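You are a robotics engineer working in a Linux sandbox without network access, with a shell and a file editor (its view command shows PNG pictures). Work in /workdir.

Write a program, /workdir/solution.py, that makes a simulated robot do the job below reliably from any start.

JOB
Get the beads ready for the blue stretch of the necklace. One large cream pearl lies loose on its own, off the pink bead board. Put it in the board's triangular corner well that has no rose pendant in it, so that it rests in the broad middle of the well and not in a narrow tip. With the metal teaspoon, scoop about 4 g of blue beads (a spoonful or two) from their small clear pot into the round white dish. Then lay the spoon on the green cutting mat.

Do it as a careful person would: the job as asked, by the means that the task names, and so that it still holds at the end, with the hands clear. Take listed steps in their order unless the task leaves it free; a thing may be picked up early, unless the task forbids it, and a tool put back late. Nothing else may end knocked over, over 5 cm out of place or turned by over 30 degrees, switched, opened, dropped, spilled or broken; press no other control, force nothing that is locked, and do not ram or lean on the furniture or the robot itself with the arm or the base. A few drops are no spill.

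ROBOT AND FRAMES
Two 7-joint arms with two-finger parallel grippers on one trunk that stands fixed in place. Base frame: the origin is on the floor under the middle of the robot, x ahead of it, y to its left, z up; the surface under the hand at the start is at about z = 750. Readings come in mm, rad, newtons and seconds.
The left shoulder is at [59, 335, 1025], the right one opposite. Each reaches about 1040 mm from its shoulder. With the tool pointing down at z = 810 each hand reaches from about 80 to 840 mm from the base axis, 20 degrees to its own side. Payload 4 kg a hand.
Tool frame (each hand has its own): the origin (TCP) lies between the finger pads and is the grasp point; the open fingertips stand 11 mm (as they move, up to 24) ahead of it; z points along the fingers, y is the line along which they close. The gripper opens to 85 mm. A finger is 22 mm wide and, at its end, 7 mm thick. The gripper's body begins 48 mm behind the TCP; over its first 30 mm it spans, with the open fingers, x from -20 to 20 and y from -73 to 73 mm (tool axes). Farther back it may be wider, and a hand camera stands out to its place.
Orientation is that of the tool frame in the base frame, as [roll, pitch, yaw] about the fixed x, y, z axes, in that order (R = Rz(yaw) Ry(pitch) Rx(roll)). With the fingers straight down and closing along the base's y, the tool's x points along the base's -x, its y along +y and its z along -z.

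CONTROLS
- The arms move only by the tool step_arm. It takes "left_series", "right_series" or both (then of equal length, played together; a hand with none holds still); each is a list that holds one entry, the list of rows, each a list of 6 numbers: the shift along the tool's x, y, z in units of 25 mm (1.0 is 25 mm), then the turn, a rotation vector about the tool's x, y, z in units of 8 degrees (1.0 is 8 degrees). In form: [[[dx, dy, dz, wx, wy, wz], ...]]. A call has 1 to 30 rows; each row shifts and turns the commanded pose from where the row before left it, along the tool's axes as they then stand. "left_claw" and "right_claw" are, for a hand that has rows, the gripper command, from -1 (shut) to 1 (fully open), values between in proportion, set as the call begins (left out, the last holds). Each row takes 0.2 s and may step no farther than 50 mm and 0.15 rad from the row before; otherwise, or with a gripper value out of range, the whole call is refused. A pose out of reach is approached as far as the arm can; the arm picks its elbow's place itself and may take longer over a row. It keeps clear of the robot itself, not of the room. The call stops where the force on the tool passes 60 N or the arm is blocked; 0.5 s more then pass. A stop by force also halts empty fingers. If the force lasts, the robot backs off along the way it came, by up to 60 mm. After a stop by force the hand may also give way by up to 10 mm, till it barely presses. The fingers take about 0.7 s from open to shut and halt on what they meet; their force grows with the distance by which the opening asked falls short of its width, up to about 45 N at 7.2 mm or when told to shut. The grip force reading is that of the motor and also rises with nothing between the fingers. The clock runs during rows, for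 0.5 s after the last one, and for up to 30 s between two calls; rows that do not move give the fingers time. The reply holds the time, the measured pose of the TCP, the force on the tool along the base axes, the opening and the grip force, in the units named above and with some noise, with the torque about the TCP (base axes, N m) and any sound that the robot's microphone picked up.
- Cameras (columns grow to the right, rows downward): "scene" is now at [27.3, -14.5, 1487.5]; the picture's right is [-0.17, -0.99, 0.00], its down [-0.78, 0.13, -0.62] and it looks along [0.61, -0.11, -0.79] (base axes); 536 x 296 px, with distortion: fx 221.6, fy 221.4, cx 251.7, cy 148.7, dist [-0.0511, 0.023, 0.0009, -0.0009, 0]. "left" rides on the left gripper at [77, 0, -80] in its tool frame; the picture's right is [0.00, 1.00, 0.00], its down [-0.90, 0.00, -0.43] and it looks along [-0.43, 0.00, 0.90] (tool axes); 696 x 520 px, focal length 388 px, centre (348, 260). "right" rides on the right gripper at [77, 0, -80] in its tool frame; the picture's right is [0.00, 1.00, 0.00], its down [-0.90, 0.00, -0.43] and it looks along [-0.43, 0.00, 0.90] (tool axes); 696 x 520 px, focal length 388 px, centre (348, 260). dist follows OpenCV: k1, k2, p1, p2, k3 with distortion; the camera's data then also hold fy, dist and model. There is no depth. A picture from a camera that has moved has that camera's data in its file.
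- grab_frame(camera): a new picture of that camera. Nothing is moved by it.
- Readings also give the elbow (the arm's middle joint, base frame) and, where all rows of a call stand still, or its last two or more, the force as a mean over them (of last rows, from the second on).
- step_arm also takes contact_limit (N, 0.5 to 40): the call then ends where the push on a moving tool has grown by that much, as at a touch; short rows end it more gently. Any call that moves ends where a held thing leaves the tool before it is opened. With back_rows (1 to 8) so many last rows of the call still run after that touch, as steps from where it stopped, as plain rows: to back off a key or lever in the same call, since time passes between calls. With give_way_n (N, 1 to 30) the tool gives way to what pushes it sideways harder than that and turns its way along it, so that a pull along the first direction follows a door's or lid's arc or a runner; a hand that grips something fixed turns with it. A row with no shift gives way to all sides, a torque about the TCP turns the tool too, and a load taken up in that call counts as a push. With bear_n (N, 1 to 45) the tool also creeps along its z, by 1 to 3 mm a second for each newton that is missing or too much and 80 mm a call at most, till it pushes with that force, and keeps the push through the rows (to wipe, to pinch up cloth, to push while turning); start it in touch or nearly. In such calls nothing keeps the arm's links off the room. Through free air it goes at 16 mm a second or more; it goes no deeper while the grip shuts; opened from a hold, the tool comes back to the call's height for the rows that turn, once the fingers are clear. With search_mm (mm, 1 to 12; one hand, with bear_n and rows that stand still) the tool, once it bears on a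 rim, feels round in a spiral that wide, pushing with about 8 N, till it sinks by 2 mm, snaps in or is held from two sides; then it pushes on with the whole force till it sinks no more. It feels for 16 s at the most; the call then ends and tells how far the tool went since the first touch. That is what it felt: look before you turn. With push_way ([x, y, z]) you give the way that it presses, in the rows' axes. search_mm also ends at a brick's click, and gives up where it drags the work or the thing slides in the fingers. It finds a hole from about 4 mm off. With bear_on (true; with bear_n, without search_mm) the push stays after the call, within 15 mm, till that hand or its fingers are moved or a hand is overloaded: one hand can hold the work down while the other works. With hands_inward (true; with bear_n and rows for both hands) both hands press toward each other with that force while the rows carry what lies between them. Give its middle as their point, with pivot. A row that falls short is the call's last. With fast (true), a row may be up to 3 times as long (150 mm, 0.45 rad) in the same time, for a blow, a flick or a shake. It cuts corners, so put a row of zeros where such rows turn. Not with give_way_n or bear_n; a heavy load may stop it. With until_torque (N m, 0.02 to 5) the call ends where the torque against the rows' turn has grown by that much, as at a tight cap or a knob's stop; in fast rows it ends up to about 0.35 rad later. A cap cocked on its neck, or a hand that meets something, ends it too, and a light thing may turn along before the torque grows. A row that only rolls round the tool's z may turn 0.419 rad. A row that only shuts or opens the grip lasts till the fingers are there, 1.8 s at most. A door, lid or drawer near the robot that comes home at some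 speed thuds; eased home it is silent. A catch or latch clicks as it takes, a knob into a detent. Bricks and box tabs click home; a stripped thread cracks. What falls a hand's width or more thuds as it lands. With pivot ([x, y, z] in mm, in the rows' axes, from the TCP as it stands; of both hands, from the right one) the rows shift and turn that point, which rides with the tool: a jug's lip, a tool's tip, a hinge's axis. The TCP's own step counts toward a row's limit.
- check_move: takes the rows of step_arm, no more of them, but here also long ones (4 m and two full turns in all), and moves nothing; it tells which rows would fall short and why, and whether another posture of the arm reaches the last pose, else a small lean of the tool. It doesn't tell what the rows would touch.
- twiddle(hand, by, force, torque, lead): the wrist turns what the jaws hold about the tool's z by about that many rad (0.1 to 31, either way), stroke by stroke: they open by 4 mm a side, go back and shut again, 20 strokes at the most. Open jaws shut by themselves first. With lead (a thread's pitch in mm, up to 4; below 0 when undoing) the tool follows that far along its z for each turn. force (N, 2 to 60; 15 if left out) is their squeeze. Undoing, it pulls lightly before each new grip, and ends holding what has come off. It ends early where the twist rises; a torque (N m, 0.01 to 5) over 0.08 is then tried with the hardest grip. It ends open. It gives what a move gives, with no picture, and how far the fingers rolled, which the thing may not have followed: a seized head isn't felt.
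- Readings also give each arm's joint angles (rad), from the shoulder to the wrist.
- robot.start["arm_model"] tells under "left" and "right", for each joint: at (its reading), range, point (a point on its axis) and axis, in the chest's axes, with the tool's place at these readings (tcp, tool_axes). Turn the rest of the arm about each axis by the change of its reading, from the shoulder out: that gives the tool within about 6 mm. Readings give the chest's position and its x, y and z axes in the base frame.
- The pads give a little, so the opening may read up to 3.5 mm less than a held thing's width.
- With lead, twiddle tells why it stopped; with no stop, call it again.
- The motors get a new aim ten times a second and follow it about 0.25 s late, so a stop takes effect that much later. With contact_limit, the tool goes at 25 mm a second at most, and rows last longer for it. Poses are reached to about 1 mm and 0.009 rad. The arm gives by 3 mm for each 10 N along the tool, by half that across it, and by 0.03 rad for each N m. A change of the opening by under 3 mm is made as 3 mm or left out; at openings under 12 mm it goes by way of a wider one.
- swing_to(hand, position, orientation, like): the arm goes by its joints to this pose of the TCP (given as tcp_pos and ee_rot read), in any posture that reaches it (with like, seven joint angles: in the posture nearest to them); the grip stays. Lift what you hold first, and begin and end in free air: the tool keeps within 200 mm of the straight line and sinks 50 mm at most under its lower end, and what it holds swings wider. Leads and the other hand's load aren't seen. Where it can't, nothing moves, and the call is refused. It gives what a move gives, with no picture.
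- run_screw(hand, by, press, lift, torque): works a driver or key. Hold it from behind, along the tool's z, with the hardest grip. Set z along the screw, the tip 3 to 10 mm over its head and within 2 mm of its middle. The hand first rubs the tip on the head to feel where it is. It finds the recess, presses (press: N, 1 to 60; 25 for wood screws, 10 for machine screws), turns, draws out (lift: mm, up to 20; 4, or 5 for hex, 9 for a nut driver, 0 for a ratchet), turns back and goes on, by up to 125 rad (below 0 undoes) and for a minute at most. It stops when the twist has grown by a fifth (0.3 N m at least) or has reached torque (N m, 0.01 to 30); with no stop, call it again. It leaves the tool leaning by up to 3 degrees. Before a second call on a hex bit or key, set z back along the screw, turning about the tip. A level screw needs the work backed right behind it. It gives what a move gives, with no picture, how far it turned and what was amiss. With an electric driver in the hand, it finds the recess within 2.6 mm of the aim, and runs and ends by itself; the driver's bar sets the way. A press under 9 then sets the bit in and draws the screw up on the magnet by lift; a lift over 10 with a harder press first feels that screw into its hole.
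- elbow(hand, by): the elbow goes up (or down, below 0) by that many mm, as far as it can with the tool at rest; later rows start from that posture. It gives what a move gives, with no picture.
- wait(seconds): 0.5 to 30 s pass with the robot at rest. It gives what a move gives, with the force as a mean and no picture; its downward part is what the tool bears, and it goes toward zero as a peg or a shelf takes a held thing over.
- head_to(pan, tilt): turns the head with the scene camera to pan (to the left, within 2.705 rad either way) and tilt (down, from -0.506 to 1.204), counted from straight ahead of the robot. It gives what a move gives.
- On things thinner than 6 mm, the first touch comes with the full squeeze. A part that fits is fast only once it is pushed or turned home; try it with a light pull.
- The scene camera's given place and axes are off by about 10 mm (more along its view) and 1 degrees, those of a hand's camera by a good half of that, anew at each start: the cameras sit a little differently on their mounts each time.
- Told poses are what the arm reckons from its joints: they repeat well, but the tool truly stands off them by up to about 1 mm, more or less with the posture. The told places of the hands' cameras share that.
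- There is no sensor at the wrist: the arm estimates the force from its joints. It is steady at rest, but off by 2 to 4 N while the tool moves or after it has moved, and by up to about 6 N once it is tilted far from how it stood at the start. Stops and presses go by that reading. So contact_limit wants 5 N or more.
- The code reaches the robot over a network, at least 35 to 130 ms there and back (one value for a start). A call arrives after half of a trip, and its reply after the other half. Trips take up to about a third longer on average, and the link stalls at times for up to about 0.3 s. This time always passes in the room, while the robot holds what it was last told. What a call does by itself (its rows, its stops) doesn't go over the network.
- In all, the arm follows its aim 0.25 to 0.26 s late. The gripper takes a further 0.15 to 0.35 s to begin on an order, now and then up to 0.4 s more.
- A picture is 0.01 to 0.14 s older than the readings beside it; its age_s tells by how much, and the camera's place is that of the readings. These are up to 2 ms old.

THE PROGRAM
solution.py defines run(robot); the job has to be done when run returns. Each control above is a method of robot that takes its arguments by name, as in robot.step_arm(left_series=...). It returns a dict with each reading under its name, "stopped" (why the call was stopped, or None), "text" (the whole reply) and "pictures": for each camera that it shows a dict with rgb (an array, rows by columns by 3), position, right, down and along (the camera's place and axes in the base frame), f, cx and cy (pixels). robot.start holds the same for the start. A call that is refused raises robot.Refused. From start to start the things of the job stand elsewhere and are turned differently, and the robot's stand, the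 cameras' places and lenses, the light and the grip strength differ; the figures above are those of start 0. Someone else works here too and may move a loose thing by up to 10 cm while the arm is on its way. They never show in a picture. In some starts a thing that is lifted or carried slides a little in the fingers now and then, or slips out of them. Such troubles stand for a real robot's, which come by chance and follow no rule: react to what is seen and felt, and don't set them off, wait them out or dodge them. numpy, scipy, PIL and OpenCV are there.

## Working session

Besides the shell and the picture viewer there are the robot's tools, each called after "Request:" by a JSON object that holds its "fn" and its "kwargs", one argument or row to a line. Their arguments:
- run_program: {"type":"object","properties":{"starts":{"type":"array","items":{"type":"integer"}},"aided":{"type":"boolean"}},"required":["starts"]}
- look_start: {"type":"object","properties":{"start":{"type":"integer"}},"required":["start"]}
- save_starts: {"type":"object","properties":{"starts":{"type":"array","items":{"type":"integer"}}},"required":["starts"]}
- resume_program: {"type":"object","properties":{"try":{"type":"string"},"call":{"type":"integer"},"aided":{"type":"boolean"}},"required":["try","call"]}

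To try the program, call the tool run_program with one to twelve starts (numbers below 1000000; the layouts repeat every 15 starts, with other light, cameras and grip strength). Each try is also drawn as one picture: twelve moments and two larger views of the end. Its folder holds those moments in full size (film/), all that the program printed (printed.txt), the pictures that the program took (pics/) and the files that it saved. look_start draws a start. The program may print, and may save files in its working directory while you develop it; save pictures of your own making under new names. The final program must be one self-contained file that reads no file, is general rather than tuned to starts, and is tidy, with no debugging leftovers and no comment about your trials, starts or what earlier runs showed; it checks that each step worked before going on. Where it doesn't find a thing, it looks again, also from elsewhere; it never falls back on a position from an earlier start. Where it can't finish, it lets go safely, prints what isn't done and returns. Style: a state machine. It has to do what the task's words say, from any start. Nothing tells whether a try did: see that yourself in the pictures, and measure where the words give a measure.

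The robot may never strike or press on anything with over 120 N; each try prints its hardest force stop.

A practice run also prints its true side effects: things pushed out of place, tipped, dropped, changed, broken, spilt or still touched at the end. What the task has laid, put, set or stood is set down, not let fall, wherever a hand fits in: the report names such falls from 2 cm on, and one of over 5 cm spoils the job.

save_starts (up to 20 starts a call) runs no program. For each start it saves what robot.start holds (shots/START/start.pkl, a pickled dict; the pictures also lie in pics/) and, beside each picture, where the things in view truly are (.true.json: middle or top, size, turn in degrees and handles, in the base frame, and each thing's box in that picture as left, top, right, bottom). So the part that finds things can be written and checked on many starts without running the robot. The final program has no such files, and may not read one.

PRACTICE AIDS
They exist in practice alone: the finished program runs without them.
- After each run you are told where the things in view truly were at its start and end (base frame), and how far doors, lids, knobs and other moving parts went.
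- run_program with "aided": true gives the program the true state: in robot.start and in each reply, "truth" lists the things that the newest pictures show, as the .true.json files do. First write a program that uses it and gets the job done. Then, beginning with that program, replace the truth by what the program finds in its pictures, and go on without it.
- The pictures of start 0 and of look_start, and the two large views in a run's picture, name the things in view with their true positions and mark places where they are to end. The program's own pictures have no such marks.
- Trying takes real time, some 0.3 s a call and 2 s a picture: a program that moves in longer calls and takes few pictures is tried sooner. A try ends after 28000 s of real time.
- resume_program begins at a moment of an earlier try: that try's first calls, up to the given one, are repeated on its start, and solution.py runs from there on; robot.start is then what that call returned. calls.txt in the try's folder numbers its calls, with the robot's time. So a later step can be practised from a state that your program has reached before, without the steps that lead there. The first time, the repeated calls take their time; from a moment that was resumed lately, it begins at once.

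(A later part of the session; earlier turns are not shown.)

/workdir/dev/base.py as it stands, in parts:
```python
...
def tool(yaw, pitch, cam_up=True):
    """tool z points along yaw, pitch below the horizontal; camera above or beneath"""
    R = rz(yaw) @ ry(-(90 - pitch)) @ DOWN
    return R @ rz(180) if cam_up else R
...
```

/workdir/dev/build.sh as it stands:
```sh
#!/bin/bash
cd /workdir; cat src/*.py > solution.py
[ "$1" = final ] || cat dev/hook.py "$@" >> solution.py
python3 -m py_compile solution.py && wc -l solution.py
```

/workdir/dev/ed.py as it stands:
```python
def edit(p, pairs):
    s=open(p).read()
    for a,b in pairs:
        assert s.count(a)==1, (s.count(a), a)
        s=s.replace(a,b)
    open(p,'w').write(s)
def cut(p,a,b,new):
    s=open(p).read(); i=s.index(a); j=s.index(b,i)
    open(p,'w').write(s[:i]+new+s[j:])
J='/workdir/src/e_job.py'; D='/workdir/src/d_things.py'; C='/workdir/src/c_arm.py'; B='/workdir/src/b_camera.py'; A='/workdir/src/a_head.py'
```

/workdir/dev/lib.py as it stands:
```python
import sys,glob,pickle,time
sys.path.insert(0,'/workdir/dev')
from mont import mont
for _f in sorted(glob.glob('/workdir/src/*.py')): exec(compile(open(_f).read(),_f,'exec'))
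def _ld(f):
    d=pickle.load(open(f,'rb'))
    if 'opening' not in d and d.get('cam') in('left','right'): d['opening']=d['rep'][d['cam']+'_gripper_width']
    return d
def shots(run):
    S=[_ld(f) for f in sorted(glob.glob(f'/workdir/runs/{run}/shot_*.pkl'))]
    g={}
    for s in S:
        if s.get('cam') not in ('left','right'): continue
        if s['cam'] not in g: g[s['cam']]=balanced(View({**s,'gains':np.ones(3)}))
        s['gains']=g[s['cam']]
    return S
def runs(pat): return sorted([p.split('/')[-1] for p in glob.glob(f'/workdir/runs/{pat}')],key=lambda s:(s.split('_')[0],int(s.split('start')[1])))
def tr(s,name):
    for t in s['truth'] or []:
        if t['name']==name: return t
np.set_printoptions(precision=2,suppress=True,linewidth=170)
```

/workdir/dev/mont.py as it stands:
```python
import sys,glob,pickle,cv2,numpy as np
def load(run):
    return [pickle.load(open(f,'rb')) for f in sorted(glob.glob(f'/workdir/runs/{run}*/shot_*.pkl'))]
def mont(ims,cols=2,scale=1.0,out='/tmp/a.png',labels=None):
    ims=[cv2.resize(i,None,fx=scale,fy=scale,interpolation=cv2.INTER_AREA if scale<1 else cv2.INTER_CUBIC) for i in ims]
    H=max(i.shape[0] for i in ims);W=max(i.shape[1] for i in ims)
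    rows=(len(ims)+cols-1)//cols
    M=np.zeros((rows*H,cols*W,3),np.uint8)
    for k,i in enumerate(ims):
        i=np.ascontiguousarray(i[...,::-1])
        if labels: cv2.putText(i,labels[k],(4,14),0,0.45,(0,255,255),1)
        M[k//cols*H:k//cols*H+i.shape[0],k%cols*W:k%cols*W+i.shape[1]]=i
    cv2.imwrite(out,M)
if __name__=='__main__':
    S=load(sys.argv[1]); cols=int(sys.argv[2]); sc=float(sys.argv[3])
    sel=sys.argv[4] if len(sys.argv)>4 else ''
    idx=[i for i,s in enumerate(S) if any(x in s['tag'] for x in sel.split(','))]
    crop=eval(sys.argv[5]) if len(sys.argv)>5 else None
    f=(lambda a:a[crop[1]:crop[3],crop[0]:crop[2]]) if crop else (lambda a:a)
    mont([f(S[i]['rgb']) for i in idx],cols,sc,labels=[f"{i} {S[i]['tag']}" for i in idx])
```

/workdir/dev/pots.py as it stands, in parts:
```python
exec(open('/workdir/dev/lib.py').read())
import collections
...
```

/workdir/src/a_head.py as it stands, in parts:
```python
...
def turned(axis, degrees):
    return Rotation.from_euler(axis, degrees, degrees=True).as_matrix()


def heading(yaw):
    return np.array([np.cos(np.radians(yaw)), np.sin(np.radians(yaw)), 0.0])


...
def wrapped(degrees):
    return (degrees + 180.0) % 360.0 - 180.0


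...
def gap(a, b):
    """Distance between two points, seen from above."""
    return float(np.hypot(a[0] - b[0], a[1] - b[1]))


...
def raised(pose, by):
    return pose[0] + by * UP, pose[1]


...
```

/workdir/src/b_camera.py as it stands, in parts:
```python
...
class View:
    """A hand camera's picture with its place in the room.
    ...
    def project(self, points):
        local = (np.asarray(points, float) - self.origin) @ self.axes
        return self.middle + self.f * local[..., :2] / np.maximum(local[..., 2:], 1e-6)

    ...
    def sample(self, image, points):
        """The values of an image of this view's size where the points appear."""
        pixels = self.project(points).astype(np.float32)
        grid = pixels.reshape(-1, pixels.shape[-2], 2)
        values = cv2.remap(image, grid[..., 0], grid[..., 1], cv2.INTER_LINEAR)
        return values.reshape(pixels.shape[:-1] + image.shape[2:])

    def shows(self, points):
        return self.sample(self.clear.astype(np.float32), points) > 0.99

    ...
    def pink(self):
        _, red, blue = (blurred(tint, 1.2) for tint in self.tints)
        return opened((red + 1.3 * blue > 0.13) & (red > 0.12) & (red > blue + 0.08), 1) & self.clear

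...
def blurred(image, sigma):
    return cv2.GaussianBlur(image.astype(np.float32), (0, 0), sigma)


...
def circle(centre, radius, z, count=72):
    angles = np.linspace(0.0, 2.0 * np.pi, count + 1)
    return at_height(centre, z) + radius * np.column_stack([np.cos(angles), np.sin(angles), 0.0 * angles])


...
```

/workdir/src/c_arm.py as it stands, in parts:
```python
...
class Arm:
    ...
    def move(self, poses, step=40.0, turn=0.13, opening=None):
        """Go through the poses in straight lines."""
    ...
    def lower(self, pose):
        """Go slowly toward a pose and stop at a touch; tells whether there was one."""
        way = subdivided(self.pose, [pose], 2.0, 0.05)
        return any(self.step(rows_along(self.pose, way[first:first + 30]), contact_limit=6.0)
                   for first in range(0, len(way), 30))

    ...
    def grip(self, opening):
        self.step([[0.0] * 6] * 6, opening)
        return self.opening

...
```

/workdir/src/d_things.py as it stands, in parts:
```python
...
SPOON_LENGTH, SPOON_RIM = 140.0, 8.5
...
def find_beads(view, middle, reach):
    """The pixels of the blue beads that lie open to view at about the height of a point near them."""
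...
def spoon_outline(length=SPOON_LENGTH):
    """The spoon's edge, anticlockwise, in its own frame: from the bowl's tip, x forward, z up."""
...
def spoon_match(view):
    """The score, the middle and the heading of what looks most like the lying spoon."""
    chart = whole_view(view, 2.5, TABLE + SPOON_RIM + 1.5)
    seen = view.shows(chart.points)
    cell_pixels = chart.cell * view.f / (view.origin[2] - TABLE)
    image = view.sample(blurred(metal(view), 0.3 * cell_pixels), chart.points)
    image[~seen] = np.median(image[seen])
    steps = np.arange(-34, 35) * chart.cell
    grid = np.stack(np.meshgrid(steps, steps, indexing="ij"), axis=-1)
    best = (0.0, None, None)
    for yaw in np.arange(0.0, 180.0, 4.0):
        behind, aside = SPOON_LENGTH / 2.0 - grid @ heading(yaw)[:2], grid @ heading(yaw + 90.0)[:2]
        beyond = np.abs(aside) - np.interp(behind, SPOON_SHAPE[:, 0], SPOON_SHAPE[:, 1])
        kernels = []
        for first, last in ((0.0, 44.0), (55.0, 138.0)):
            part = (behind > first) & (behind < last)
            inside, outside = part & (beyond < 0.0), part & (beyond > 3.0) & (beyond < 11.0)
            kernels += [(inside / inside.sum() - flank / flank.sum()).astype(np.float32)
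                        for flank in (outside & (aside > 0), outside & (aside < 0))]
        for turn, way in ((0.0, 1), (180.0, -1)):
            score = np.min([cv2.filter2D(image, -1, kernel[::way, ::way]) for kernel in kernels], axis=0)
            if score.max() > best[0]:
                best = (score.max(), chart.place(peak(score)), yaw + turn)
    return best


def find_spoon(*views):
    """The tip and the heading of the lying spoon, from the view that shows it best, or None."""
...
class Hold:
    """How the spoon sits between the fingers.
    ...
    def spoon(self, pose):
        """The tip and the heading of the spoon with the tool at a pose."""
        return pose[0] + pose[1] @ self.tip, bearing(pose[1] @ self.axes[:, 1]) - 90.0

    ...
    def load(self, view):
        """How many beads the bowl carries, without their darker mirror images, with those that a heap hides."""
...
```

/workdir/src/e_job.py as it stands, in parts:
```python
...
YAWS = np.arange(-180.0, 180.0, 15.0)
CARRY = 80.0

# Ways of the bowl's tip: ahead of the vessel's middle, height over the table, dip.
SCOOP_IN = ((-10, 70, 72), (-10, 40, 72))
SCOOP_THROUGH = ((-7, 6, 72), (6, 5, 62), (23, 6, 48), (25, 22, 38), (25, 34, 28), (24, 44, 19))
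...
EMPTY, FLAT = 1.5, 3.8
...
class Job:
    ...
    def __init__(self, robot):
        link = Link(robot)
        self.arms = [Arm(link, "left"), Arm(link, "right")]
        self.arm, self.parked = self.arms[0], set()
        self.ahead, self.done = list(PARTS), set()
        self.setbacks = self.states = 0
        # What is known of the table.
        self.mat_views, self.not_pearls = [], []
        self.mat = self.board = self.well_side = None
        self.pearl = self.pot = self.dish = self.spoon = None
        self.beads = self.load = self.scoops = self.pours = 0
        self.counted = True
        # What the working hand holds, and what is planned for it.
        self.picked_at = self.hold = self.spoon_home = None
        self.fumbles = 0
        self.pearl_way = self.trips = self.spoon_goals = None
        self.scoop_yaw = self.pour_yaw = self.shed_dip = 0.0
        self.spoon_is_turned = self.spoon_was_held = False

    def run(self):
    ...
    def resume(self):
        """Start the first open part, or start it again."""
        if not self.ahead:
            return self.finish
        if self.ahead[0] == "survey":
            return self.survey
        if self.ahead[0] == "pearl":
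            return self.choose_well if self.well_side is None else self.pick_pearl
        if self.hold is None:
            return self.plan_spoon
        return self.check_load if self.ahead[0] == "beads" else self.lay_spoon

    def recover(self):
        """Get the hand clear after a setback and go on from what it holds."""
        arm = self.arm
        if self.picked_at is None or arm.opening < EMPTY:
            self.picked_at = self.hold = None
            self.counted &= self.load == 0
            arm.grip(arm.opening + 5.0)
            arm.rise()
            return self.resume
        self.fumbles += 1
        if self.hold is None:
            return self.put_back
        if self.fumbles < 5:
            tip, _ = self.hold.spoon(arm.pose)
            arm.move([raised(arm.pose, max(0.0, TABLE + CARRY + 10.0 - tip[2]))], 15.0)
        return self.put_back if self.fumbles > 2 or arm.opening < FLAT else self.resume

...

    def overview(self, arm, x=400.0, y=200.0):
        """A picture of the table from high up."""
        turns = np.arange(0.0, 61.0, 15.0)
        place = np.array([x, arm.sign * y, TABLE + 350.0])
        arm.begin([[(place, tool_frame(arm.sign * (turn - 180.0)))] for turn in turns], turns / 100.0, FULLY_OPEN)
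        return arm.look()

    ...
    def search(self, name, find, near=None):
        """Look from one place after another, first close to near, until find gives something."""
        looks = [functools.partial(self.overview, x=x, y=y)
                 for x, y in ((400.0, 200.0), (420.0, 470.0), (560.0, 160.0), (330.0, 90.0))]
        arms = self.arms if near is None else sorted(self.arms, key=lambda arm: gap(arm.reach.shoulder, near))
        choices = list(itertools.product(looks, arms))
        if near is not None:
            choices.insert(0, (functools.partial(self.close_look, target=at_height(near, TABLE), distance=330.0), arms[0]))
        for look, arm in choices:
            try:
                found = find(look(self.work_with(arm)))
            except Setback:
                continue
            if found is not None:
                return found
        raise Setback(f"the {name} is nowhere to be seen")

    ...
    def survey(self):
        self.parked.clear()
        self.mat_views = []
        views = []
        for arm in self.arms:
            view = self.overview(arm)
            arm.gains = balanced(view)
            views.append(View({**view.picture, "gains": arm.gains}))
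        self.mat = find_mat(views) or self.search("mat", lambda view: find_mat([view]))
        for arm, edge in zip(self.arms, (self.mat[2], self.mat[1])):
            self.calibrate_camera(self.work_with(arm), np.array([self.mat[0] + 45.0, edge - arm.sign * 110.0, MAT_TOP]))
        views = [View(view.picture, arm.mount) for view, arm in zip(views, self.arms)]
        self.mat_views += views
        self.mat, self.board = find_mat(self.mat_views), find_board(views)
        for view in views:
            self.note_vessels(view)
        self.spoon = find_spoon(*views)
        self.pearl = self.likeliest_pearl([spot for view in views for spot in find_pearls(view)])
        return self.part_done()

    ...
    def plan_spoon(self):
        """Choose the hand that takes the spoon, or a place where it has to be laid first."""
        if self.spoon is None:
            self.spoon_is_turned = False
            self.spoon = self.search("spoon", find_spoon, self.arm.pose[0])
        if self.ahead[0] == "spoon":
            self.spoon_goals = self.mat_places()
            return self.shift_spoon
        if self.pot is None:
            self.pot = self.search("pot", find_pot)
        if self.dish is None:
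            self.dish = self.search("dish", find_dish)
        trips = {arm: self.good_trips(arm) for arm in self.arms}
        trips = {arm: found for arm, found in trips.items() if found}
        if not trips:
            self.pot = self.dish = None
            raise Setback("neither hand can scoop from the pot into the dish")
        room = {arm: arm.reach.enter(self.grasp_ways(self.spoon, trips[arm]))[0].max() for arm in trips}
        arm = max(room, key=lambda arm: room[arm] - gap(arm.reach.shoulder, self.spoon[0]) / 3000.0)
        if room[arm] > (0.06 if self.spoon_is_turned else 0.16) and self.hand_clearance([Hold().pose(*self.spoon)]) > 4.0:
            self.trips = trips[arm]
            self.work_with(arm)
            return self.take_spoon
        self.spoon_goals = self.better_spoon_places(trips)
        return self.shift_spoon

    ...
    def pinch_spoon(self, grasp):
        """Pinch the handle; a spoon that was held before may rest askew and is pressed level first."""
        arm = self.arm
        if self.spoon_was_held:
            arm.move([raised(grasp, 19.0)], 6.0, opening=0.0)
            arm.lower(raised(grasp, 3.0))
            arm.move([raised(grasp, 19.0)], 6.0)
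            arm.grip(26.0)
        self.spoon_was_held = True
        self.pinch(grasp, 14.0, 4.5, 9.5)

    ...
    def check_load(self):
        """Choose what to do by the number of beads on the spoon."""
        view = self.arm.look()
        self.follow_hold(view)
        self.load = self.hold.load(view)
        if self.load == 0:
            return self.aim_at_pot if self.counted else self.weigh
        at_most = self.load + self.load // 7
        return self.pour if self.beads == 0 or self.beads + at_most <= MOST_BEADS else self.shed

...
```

View /tmp/a.png

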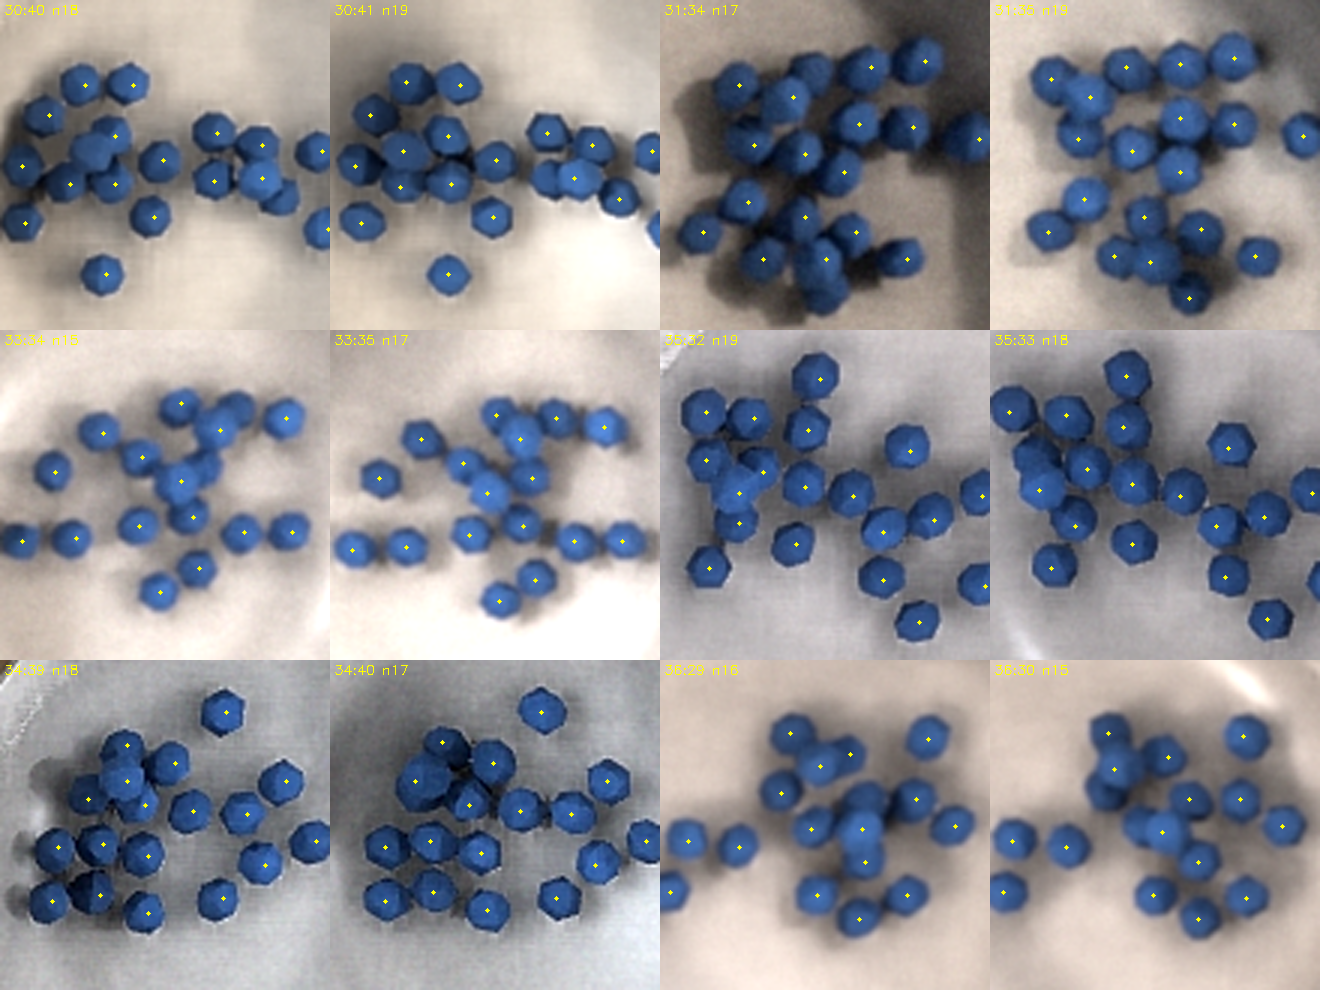

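```bash
cd /workdir && cat > dev/loads2.py <<'EOF'
exec(open('/workdir/dev/lib.py').read())
ims=[];lab=[]
for spec in sys.argv[1:]:
  r,idx=spec.split(':'); S=shots(r)
  for i,s in enumerate(S):
    if s['hold'] and s['tag']=='check_load' and (idx=='' or i in eval(idx+',')):
        v=View(s,s['mount']); h=Hold(*S[i+1]['hold'],s['opening']) if S[i+1]['hold'] else Hold(*s['hold'])
        n=h.load(v)
        if n==0 and idx=='': continue
        tip,axes=v.tcp+v.tool@h.tip,v.tool@h.axes
        c=v.project(tip-20*axes[:,0]).astype(int)
        im=s['rgb'][max(0,c[1]-62):c[1]+58,c[0]-50:c[0]+50]
        g=max(1,min(2.5,170/np.median(s['rgb'][:300])))
        im=cv2.resize(np.clip(im*g,0,255).astype(np.uint8),None,fx=2.4,fy=2.4,interpolation=cv2.INTER_CUBIC)
        P=find_beads(v,tip-20*axes[:,0],32.0)
        red,_,blue=blurred(v.rgb,2.0)[P[:,1],P[:,0]].T; pal=red*red/blue; pal/=pal.max()
        for p,q in zip(P,pal):
            cv2.putText(im,'%d'%(q*9.99),(int((p[0]-c[0]+50.5)*2.4)-4,int((p[1]-max(0,c[1]-62)+.5)*2.4)+4),0,0.4,(255,255,0),1)
        o=v.project(tip+spoon_outline(44.)@axes.T)
        cv2.polylines(im,[((o-[c[0]-50.5,max(0,c[1]-62)-.5])*2.4).astype(np.int32)],True,(0,255,0),1)
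        ims.append(im); lab.append(f"{r.split('start')[1]}:{i} L{n} d{s['dip']:.0f}")
print(len(ims)); mont(ims[:18],6,1.0,labels=lab)
EOF
python3 dev/loads2.py 025_start30: 025_start31: 025_start35: 025_start34: 025_start36: 024_start25: 024_start27:
```

```text
14
```

View /tmp/a.png

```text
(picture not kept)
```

```bash
cd /workdir && cat > dev/spoons.py <<'EOF'
exec(open('/workdir/dev/lib.py').read())
T=[];F=[];M=[]
for r in runs(sys.argv[1]):
  S=shots(r); mounts={s['cam']:s['mount'] for s in S}
  for i,s in enumerate(S):
    if s['hold'] or s['by']=='calibrate_camera' or not (s['tag'] in('survey','plan_spoon') or s['by']=='see_spoon'): continue
    v=View(s,mounts[s['cam']]); t=tr(s,'teaspoon'); sc,mid,yaw=spoon_match(v)
    ok=t is not None and mid is not None and gap(mid,t['centre'])<20
    vis=0 if t is None else v.shows(np.array(t['centre'])+np.linspace(-65,65,14)[:,None]*heading(t['yaw'])).mean()
    f=find_spoon(v)
    if ok: T.append((round(float(sc),2),r[9:],i,f is not None,vis))
    else:
        F.append((round(float(sc),2),r[9:],i,f is not None,None if mid is None else mid[:2].round().tolist()))
        if vis>0.95: M.append((r[9:],i))
print('true',len(T),[t for t in sorted(T)[:7]],'unfit',[t for t in T if not t[3]]); print('false',len(F),sorted(F,key=lambda f:-f[0])[:6]); print('missed',M)
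EOF
python3 dev/spoons.py '02[34]*' > /tmp/o1 2>&1 & python3 dev/spoons.py '025*' >/tmp/o2 2>&1; wait; cat /tmp/o1 /tmp/o2 | sed 's/np.float64//g'
```

```text
true 106 [(0.39, '16', 132, False, (1.0)), (0.44, '15', 47, True, (1.0)), (0.44, '16', 34, True, (1.0)), (0.44, '16', 50, True, (1.0)), (0.45, '16', 42, True, (1.0)), (0.47, '24', 17, True, (1.0)), (0.5, '16', 27, True, (1.0))] unfit [(0.39, '16', 132, False, (1.0))]
false 27 [(0.48, '18', 51, False, [679.0, -319.0]), (0.42, '26', 1, False, [546.0, 197.0]), (0.41, '16', 1, False, [362.0, -521.0]), (0.41, '16', 26, True, [358.0, 498.0]), (0.41, '16', 1, True, [363.0, -512.0]), (0.41, '23', 1, True, [265.0, -127.0])]
missed [('16', 26), ('18', 51)]
true 56 [(0.3, '41', 19, False, (1.0)), (0.41, '41', 18, True, (1.0)), (0.44, '39', 17, True, (1.0)), (0.49, '32', 45, True, (1.0)), (0.54, '36', 0, True, (1.0)), (0.54, '39', 60, True, (1.0)), (0.55, '37', 0, True, (1.0))] unfit [(0.3, '41', 19, False, (1.0))]
false 11 [(0.57, '37', 1, True, [967.0, -10.0]), (0.49, '38', 1, False, [261.0, -123.0]), (0.43, '31', 1, False, [362.0, -516.0]), (0.39, '32', 1, False, [265.0, -145.0]), (0.37, '34', 1, False, [361.0, -524.0]), (0.35, '30', 1, False, [974.0, 87.0])]
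missed []
```

```bash
cd /workdir && python3 - <<'EOF'
exec(open('/workdir/dev/lib.py').read())
ims=[];lab=[]
for r,i in [('025_start41',19),('025_start41',18),('025_start39',17),('023_start18',51),('024_start24',17),('023_start15',47),('025_start38',1),('025_start31',1),('024_start26',1)]:
    S=shots(r); s=S[i]; v=View(s,{x['cam']:x['mount'] for x in S}[s['cam']]); sc,mid,yaw=spoon_match(v)
    im=s['rgb'].copy(); o=v.project(mid+70*heading(yaw)+spoon_outline()@turned('z',yaw).T)
    for p in o[::6]: cv2.circle(im,tuple(p.astype(int)),1,(255,0,0),-1)
    ims.append(im); lab.append(f"{r[-2:]}:{i} {s['tag']} {sc:.2f}")
mont(ims,3,0.68,labels=lab)
EOF
```

```text
(no output)
```

View /tmp/a.png

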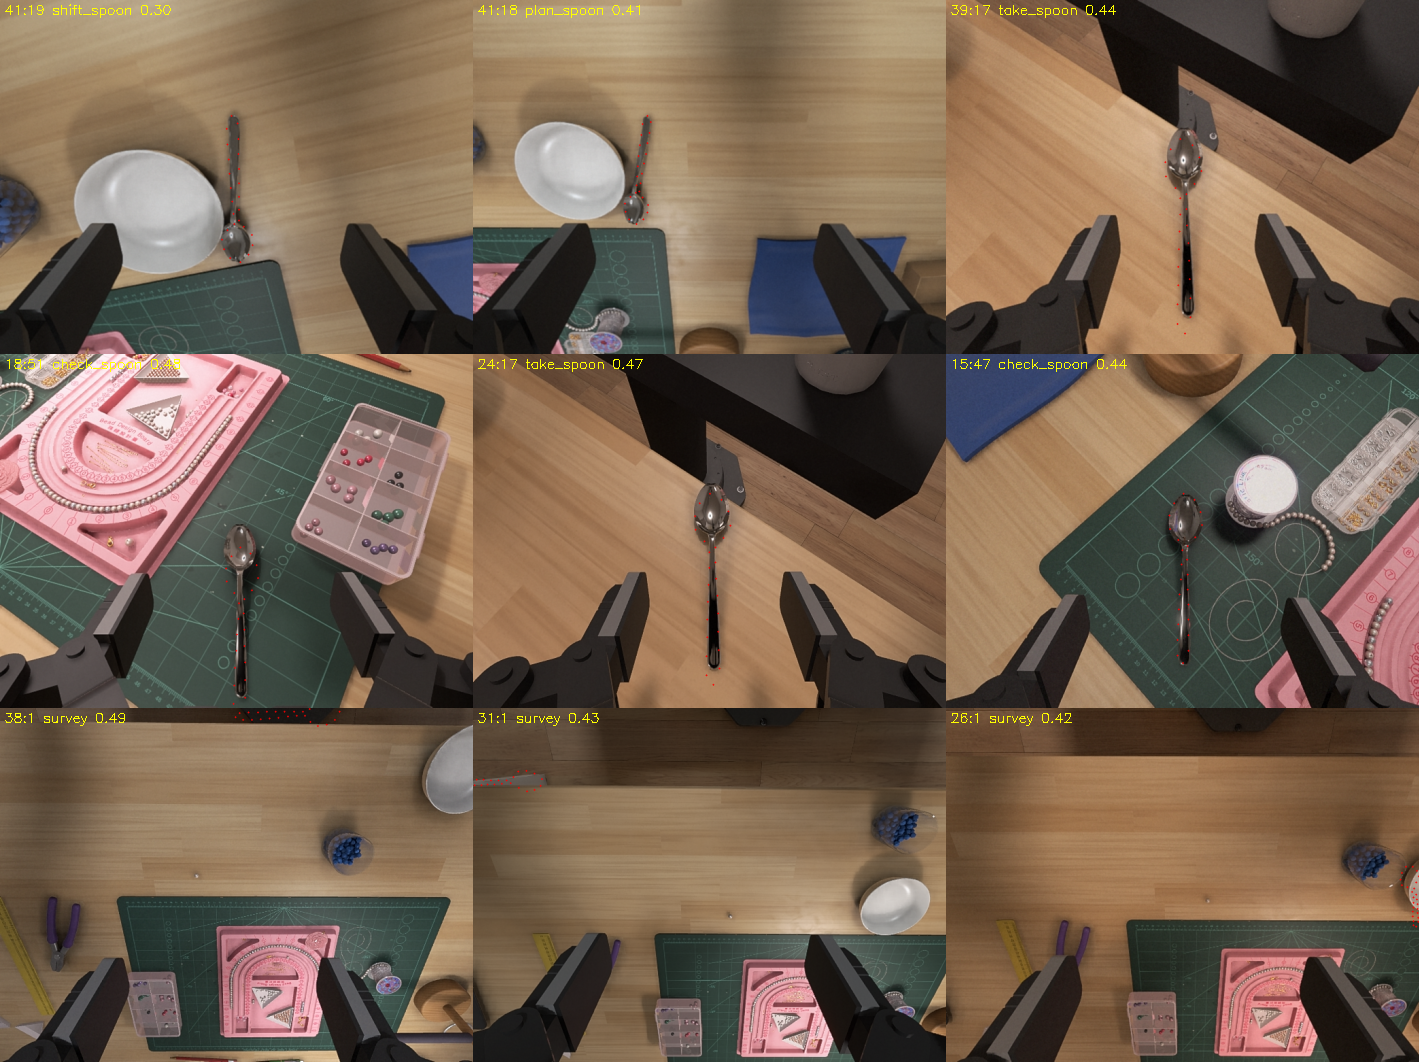

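```bash
cd /workdir && python3 - <<'EOF'
exec(open('dev/ed.py').read())
edit(D,[("""    image[~seen] = np.median(image[seen])
    steps""","""    image[~seen] = np.median(image[seen])
    free = (seen & (view.sample(view.pink.astype(np.uint8), chart.points) == 0)).astype(np.float32)
    steps"""),
("""        for turn, way in ((0.0, 1), (180.0, -1)):
            score = np.min([cv2.filter2D(image, -1, kernel[::way, ::way]) for kernel in kernels], axis=0)
""","""        patch = ((behind > 0.0) & (behind < SPOON_LENGTH) & (beyond < 11.0)).astype(np.float32)
        for turn, way in ((0.0, 1), (180.0, -1)):
            score = np.min([cv2.filter2D(image, -1, kernel[::way, ::way]) for kernel in kernels], axis=0)
            score *= cv2.filter2D(free, -1, patch[::way, ::way], borderType=cv2.BORDER_CONSTANT) > 0.88 * patch.sum()
""")])
edit(J,[("self.load + self.load // 7","self.load + self.load // 5")])
EOF
python3 dev/spoons.py '02[34]*' > /tmp/o1 2>&1 & python3 dev/spoons.py '025*' >/tmp/o2 2>&1; wait; cat /tmp/o1 /tmp/o2 | sed 's/np.float64//g'
python3 - <<'EOF'
exec(open('/workdir/dev/lib.py').read())
for r,lo,hi in (('025_start39',17,30),('025_start36',17,23)):
  S=shots(r)
  for i in range(lo,hi):
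    s=S[i]; t=tr(s,'teaspoon'); v=View(s,s['mount']); f=None if s['hold'] else find_spoon(v)
    print(r[-2:],i,s['tag'],s['by'],s['time'],s['opening'],t and (t['centre'],t['yaw'],t.get('tilt')),f and ((f[0]-70*heading(f[1])).round(1)[:2],round(wrapped(f[1]),1)))
EOF
```

```text
true 106 [(0.39, '16', 132, False, (1.0)), (0.44, '15', 47, True, (1.0)), (0.44, '16', 34, True, (1.0)), (0.44, '16', 50, True, (1.0)), (0.45, '16', 42, True, (1.0)), (0.47, '24', 17, True, (1.0)), (0.5, '16', 27, True, (1.0))] unfit [(0.39, '16', 132, False, (1.0))]
false 27 [(0.48, '18', 51, False, [679.0, -319.0]), (0.41, '16', 26, True, [358.0, 498.0]), (0.34, '16', 1, False, [360.0, -481.0]), (0.33, '16', 1, False, [361.0, -480.0]), (0.32, '18', 1, False, [595.0, -337.0]), (0.32, '22', 1, False, [598.0, -264.0])]
missed [('16', 26), ('18', 51)]
true 56 [(0.3, '41', 19, False, (1.0)), (0.41, '41', 18, True, (1.0)), (0.44, '39', 17, True, (1.0)), (0.49, '32', 45, True, (1.0)), (0.54, '36', 0, True, (1.0)), (0.54, '39', 60, True, (1.0)), (0.55, '37', 0, True, (1.0))] unfit [(0.3, '41', 19, False, (1.0))]
false 11 [(0.36, '31', 1, False, [360.0, -479.0]), (0.31, '36', 1, False, [325.0, -182.0]), (0.3, '34', 1, False, [358.0, -489.0]), (0.29, '35', 1, False, [326.0, -179.0]), (0.27, '30', 1, False, [361.0, -488.0]), (0.27, '38', 1, False, [546.0, -285.0])]
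missed []
39 17 take_spoon see_spoon 108.7 60.5 ([328.0, 354.0, 757.0], -144.0, 0) (array([330.8, 357.1]), -143.4)
39 18 take_spoon take_spoon 110.9 26.5 ([415.0, 308.0, 757.0], -159.0, 13) None
39 19 plan_spoon close_look 117.4 84.8 ([415.0, 308.0, 757.0], -159.0, 13) (array([415.8, 309. ]), -157.3)
39 20 take_spoon see_spoon 121.5 60.1 ([415.0, 308.0, 757.0], -159.0, 13) (array([414.7, 308.6]), -157.2)
39 21 take_spoon take_spoon 123.6 26.0 ([415.0, 308.0, 757.0], -159.0, 13) (array([414.5, 308.6]), -157.0)
39 22 take_spoon take_spoon 133.3 7.6 ([415.0, 309.0, 828.0], -158.0, 12) None
39 23 put_back lay_at 135.5 7.6 ([415.0, 309.0, 828.0], -159.0, 13) None
39 24 take_spoon see_spoon 147.4 60.9 ([410.0, 319.0, 757.0], -177.0, 3) (array([409.2, 320.3]), -176.8)
39 25 take_spoon see_spoon 150.8 60.9 ([410.0, 319.0, 757.0], -177.0, 3) (array([409.3, 320.4]), -176.8)
39 26 take_spoon take_spoon 152.9 25.6 ([410.0, 319.0, 757.0], -177.0, 3) (array([408.8, 320.5]), -176.8)
39 27 take_spoon take_spoon 170.1 7.6 ([411.0, 320.0, 828.0], -176.0, 2) None
39 28 aim_at_pot aim_at_pot 174.5 7.6 ([390.0, -130.0, 863.0], -165.0, 32) None
39 29 scoop scoop 176.9 7.6 ([375.0, -78.0, 885.0], -164.0, 73) None
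36 17 take_spoon see_spoon 104.4 60.5 ([490.0, 416.0, 757.0], -94.0, 0) (array([490.8, 415.2]), -94.3)
36 18 take_spoon take_spoon 106.4 26.5 ([430.0, 383.0, 757.0], -91.0, 0) (array([430.3, 380.3]), -92.4)
36 19 plan_spoon close_look 112.8 85.0 ([430.0, 383.0, 757.0], -91.0, 0) (array([429.6, 381.9]), -90.7)
36 20 take_spoon see_spoon 117.3 60.1 ([430.0, 383.0, 757.0], -91.0, 0) (array([430.8, 382.5]), -91.0)
36 21 take_spoon take_spoon 119.3 26.1 ([430.0, 383.0, 757.0], -91.0, 0) (array([431. , 381.8]), -91.3)
36 22 take_spoon take_spoon 128.6 7.4 ([430.0, 383.0, 827.0], -92.0, 1) None
```

```bash
cd /workdir && python3 - <<'EOF'
exec(open('dev/ed.py').read())
edit(D,[("""            score = np.min([cv2.filter2D(image, -1, kernel[::way, ::way]) for kernel in kernels], axis=0)
""","""            contrasts = np.sort([cv2.filter2D(image, -1, kernel[::way, ::way]) for kernel in kernels], axis=0)
            score = contrasts[:2].mean(axis=0)
""")])
EOF
python3 dev/spoons.py '02[34]*' > /tmp/o1 2>&1 & python3 dev/spoons.py '025*' >/tmp/o2 2>&1; wait; cat /tmp/o1 /tmp/o2 | sed 's/np.float64//g'
```

```text
Still running in the background as job /tmp/bash_jobs.1000/cc0a7283a541 (pid 6326).
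```

```bash
cat /tmp/bash_jobs.1000/cc0a7283a541/stdout /tmp/bash_jobs.1000/cc0a7283a541/stderr; cd /workdir; python3 - <<'EOF'
exec(open('/workdir/dev/lib.py').read())
S=shots('025_start37'); v=View(S[0],S[0]['mount']); v.tints; t=time.process_time(); print(spoon_match(v)); print(time.process_time()-t)
EOF
```

```text
true 107 [(0.45, '16', 34, True, (1.0)), (0.45, '16', 132, True, (1.0)), (0.47, '16', 50, True, (1.0)), (0.48, '16', 42, True, (1.0)), (0.51, '16', 27, True, (1.0)), (0.51, '21', 0, True, (1.0)), (0.51, '21', 0, True, (1.0))] unfit [(0.56, '18', 51, False, (1.0))]
false 26 [(0.43, '16', 26, True, [358.0, 498.0]), (0.34, '16', 1, False, [360.0, -481.0]), (0.33, '18', 1, False, [595.0, -335.0]), (0.33, '16', 1, False, [361.0, -480.0]), (0.32, '22', 1, False, [598.0, -271.0]), (0.32, '22', 8, False, [597.0, -256.0])]
missed [('16', 26)]
true 56 [(0.36, '41', 19, False, (1.0)), (0.45, '41', 18, True, (1.0)), (0.53, '39', 17, True, (1.0)), (0.54, '36', 0, True, (1.0)), (0.55, '39', 60, True, (1.0)), (0.56, '37', 0, True, (1.0)), (0.56, '40', 1, True, (1.0))] unfit [(0.36, '41', 19, False, (1.0))]
false 11 [(0.36, '31', 1, False, [360.0, -479.0]), (0.34, '36', 1, False, [325.0, -185.0]), (0.3, '34', 1, False, [358.0, -489.0]), (0.29, '30', 1, False, [641.0, -253.0]), (0.29, '35', 1, False, [326.0, -179.0]), (0.28, '39', 1, False, [277.0, -86.0])]
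missed []
(np.float32(0.55878824), array([430.71, 315.24, 760.  ]), np.float64(292.0))
3.5701551290000006
```

```bash
cd /workdir && python3 - <<'EOF'
exec(open('dev/ed.py').read())
cut(D,"        patch = ((behind > 0.0)","            if score.max() > best[0]:","""        patch = ((behind > 0.0) & (behind < SPOON_LENGTH) & (np.abs(aside) < 20.0)).astype(np.float32)
        fits = cv2.filter2D(free, -1, patch, borderType=cv2.BORDER_CONSTANT) > 0.88 * patch.sum()
        for turn, way in ((0.0, 1), (180.0, -1)):
            contrasts = [cv2.filter2D(image, -1, kernel[::way, ::way]) for kernel in kernels]
            score = fits * np.min([a + b for a, b in itertools.combinations(contrasts, 2)], axis=0) / 2.0
""")
edit(D,[('''    """The score, the middle and the heading of what looks most like the lying spoon."""
''','''    """The score, the middle and the heading of what looks most like the lying spoon.

    Bowl and handle each have to stand out on both sides; the weakest two of these contrasts count.
    """
''')])
edit(J,[("""        self.spoon_is_turned = self.spoon_was_held = False
""","""        self.spoon_is_turned = False
"""),
("""        \"\"\"Pinch the handle; a spoon that was held before may rest askew and is pressed level first.\"\"\"
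        arm = self.arm
        if self.spoon_was_held:
            arm.move([raised(grasp, 19.0)], 6.0, opening=0.0)
            arm.lower(raised(grasp, 3.0))
            arm.move([raised(grasp, 19.0)], 6.0)
            arm.grip(26.0)
        self.spoon_was_held = True
""","""        \"\"\"Pinch the handle, after a light touch on it that levels a spoon which rests askew.\"\"\"
        arm = self.arm
        arm.move([raised(grasp, 19.0)], 6.0, opening=0.0)
        arm.lower(raised(grasp, 3.0))
        arm.move([raised(grasp, 19.0)], 6.0)
        arm.grip(26.0)
"""),
("""        if self.picked_at is None or arm.opening < EMPTY:
            self.picked_at = self.hold = None
""","""        if self.picked_at is None or arm.opening < EMPTY:
            self.picked_at = self.hold = None
            if self.ahead[0] != "pearl":
                self.spoon = None
"""),
("""        looks = [functools.partial(self.overview, x=x, y=y)
                 for x, y in ((400.0, 200.0), (420.0, 470.0), (560.0, 160.0), (330.0, 90.0))]
""","""        looks = [functools.partial(self.overview, x=x, y=y)
                 for x, y in np.roll(LOOKOUTS, -(self.setbacks // 2), axis=0)]
"""),
("""CARRY = 80.0
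""","""CARRY = 80.0
# Where a hand looks down from, ahead of the robot and to the hand's own side.
LOOKOUTS = ((400.0, 200.0), (420.0, 470.0), (560.0, 160.0), (330.0, 90.0))
"""),
("def overview(self, arm, x=400.0, y=200.0):","def overview(self, arm, x, y):"),
("view = self.overview(arm)\n","view = self.overview(arm, *LOOKOUTS[0])\n"),
])
EOF
grep -n "self.spoon = None\|self.spoon, self.spoon\b" src/e_job.py; sed -n '/def recover/,/def put_back/p' src/e_job.py; sed -n '/def run(self)/,/# -----/p' src/e_job.py
python3 - <<'EOF'
exec(open('/workdir/dev/lib.py').read())
for r,i in (('025_start37',0),('025_start37',1),('025_start41',18),('025_start38',1),('025_start31',1),('025_start39',17),('025_start39',0)):
  S=shots(r); v=View(S[i],S[i]['mount']); v.tints; t=time.process_time(); m=spoon_match(v); print(r,i,m[0],m[1],round(time.process_time()-t,2))
EOF
```

```text
46:        self.pearl = self.pot = self.dish = self.spoon = None
99:                self.spoon = None
    def recover(self):
        """Get the hand clear after a setback and go on from what it holds."""
        arm = self.arm
        if self.picked_at is None or arm.opening < EMPTY:
            self.picked_at = self.hold = None
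            if self.ahead[0] != "pearl":
                self.spoon = None
            self.counted &= self.load == 0
            arm.grip(arm.opening + 5.0)
            arm.rise()
            return self.resume
        self.fumbles += 1
        if self.hold is None:
            return self.put_back
        if self.fumbles < 5:
            tip, _ = self.hold.spoon(arm.pose)
            arm.move([raised(arm.pose, max(0.0, TABLE + CARRY + 10.0 - tip[2]))], 15.0)
        return self.put_back if self.fumbles > 2 or arm.opening < FLAT else self.resume

    def put_back(self):
    def run(self):
        state = self.survey
        while state is not None:
            self.states += 1
            try:
                state = state()
            except Setback as setback:
                print(f"{state.__name__}: {setback}")
                self.setbacks += 1
                state = self.recover
            if state is not None and (self.setbacks > MOST_SETBACKS or self.states > MOST_STATES):
                self.leave_part()
                state = self.recover if self.ahead else self.finish

    # ------------------------------------------------------------ keeping track of the parts
025_start37 0 0.55878824 [430.71 315.24 760.  ] 2.83
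025_start37 1 0.24653724 [ 593.74 -235.84  760.  ] 2.8
025_start41 18 0.4528991 [514.29 286.52 760.  ] 0.8
025_start38 1 0.27417624 [ 553.11 -296.81  760.  ] 2.81
025_start31 1 0.34977978 [ 351.31 -480.89  760.  ] 2.71
025_start39 17 0.5316247 [336.81 359.38 760.  ] 0.54
025_start39 0 0.7872653 [322.85 355.28 760.  ] 2.72
```

```bash
cd /workdir && python3 - <<'EOF'
exec(open('/workdir/dev/lib.py').read())
for r in runs('02[345]*'):
  L=open(f'runs/{r}/log.txt').read().split('\n')
  T=[float(l.split()[0]) for l in L if 'left the tool' in l]
  if not T: continue
  S=shots(r)
  for t0 in T:
    b=[s for s in S if s['time']<t0 and tr(s,'teaspoon')][-1]; a=[s for s in S if s['time']>t0 and tr(s,'teaspoon')][0]
    tb,ta=tr(b,'teaspoon'),tr(a,'teaspoon')
    print(r,t0,b['tag'],tb['centre'],tb['yaw'],'->',np.subtract(ta['centre'],tb['centre']),ta['yaw'],ta.get('tilt'))
EOF
dev/build.sh
```

```text
023_start15 130.3 take_spoon [573.0, 305.0, 757.0] 62.0 -> [-4. -2.  0.] 63.0 0
023_start16 406.5 take_spoon [526.0, 416.0, 762.0] 121.0 -> [ 2.  0. -5.] 122.0 18
023_start16 435.3 take_spoon [528.0, 416.0, 757.0] 122.0 -> [ 0. -3.  0.] 121.0 5
023_start16 562.7 take_spoon [528.0, 413.0, 757.0] 121.0 -> [ 17. -33.   0.] 120.0 5
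023_start16 591.6 take_spoon [545.0, 380.0, 757.0] 120.0 -> [ 0. -2.  0.] 120.0 0
023_start19 113.5 take_spoon [497.0, 356.0, 757.0] -52.0 -> [-8.  5.  0.] -54.0 5
023_start19 148.9 take_spoon [489.0, 361.0, 828.0] -55.0 -> [  50. -217.  -71.] -84.0 18
024_start28 147.8 take_spoon [492.0, 348.0, 757.0] 29.0 -> [-20.  -7.   0.] 28.0 13
025_start30 187.1 take_spoon [518.0, 341.0, 757.0] 59.0 -> [-5. -9.  0.] 60.0 0
025_start31 144.2 take_spoon [519.0, 431.0, 757.0] 120.0 -> [ 6. -7.  0.] 119.0 0
025_start31 172.1 take_spoon [525.0, 424.0, 757.0] 119.0 -> [  5. -11.   0.] 120.0 0
025_start31 199.9 take_spoon [530.0, 413.0, 757.0] 120.0 -> [ 9. -2.  0.] 125.0 18
1675 solution.py
```

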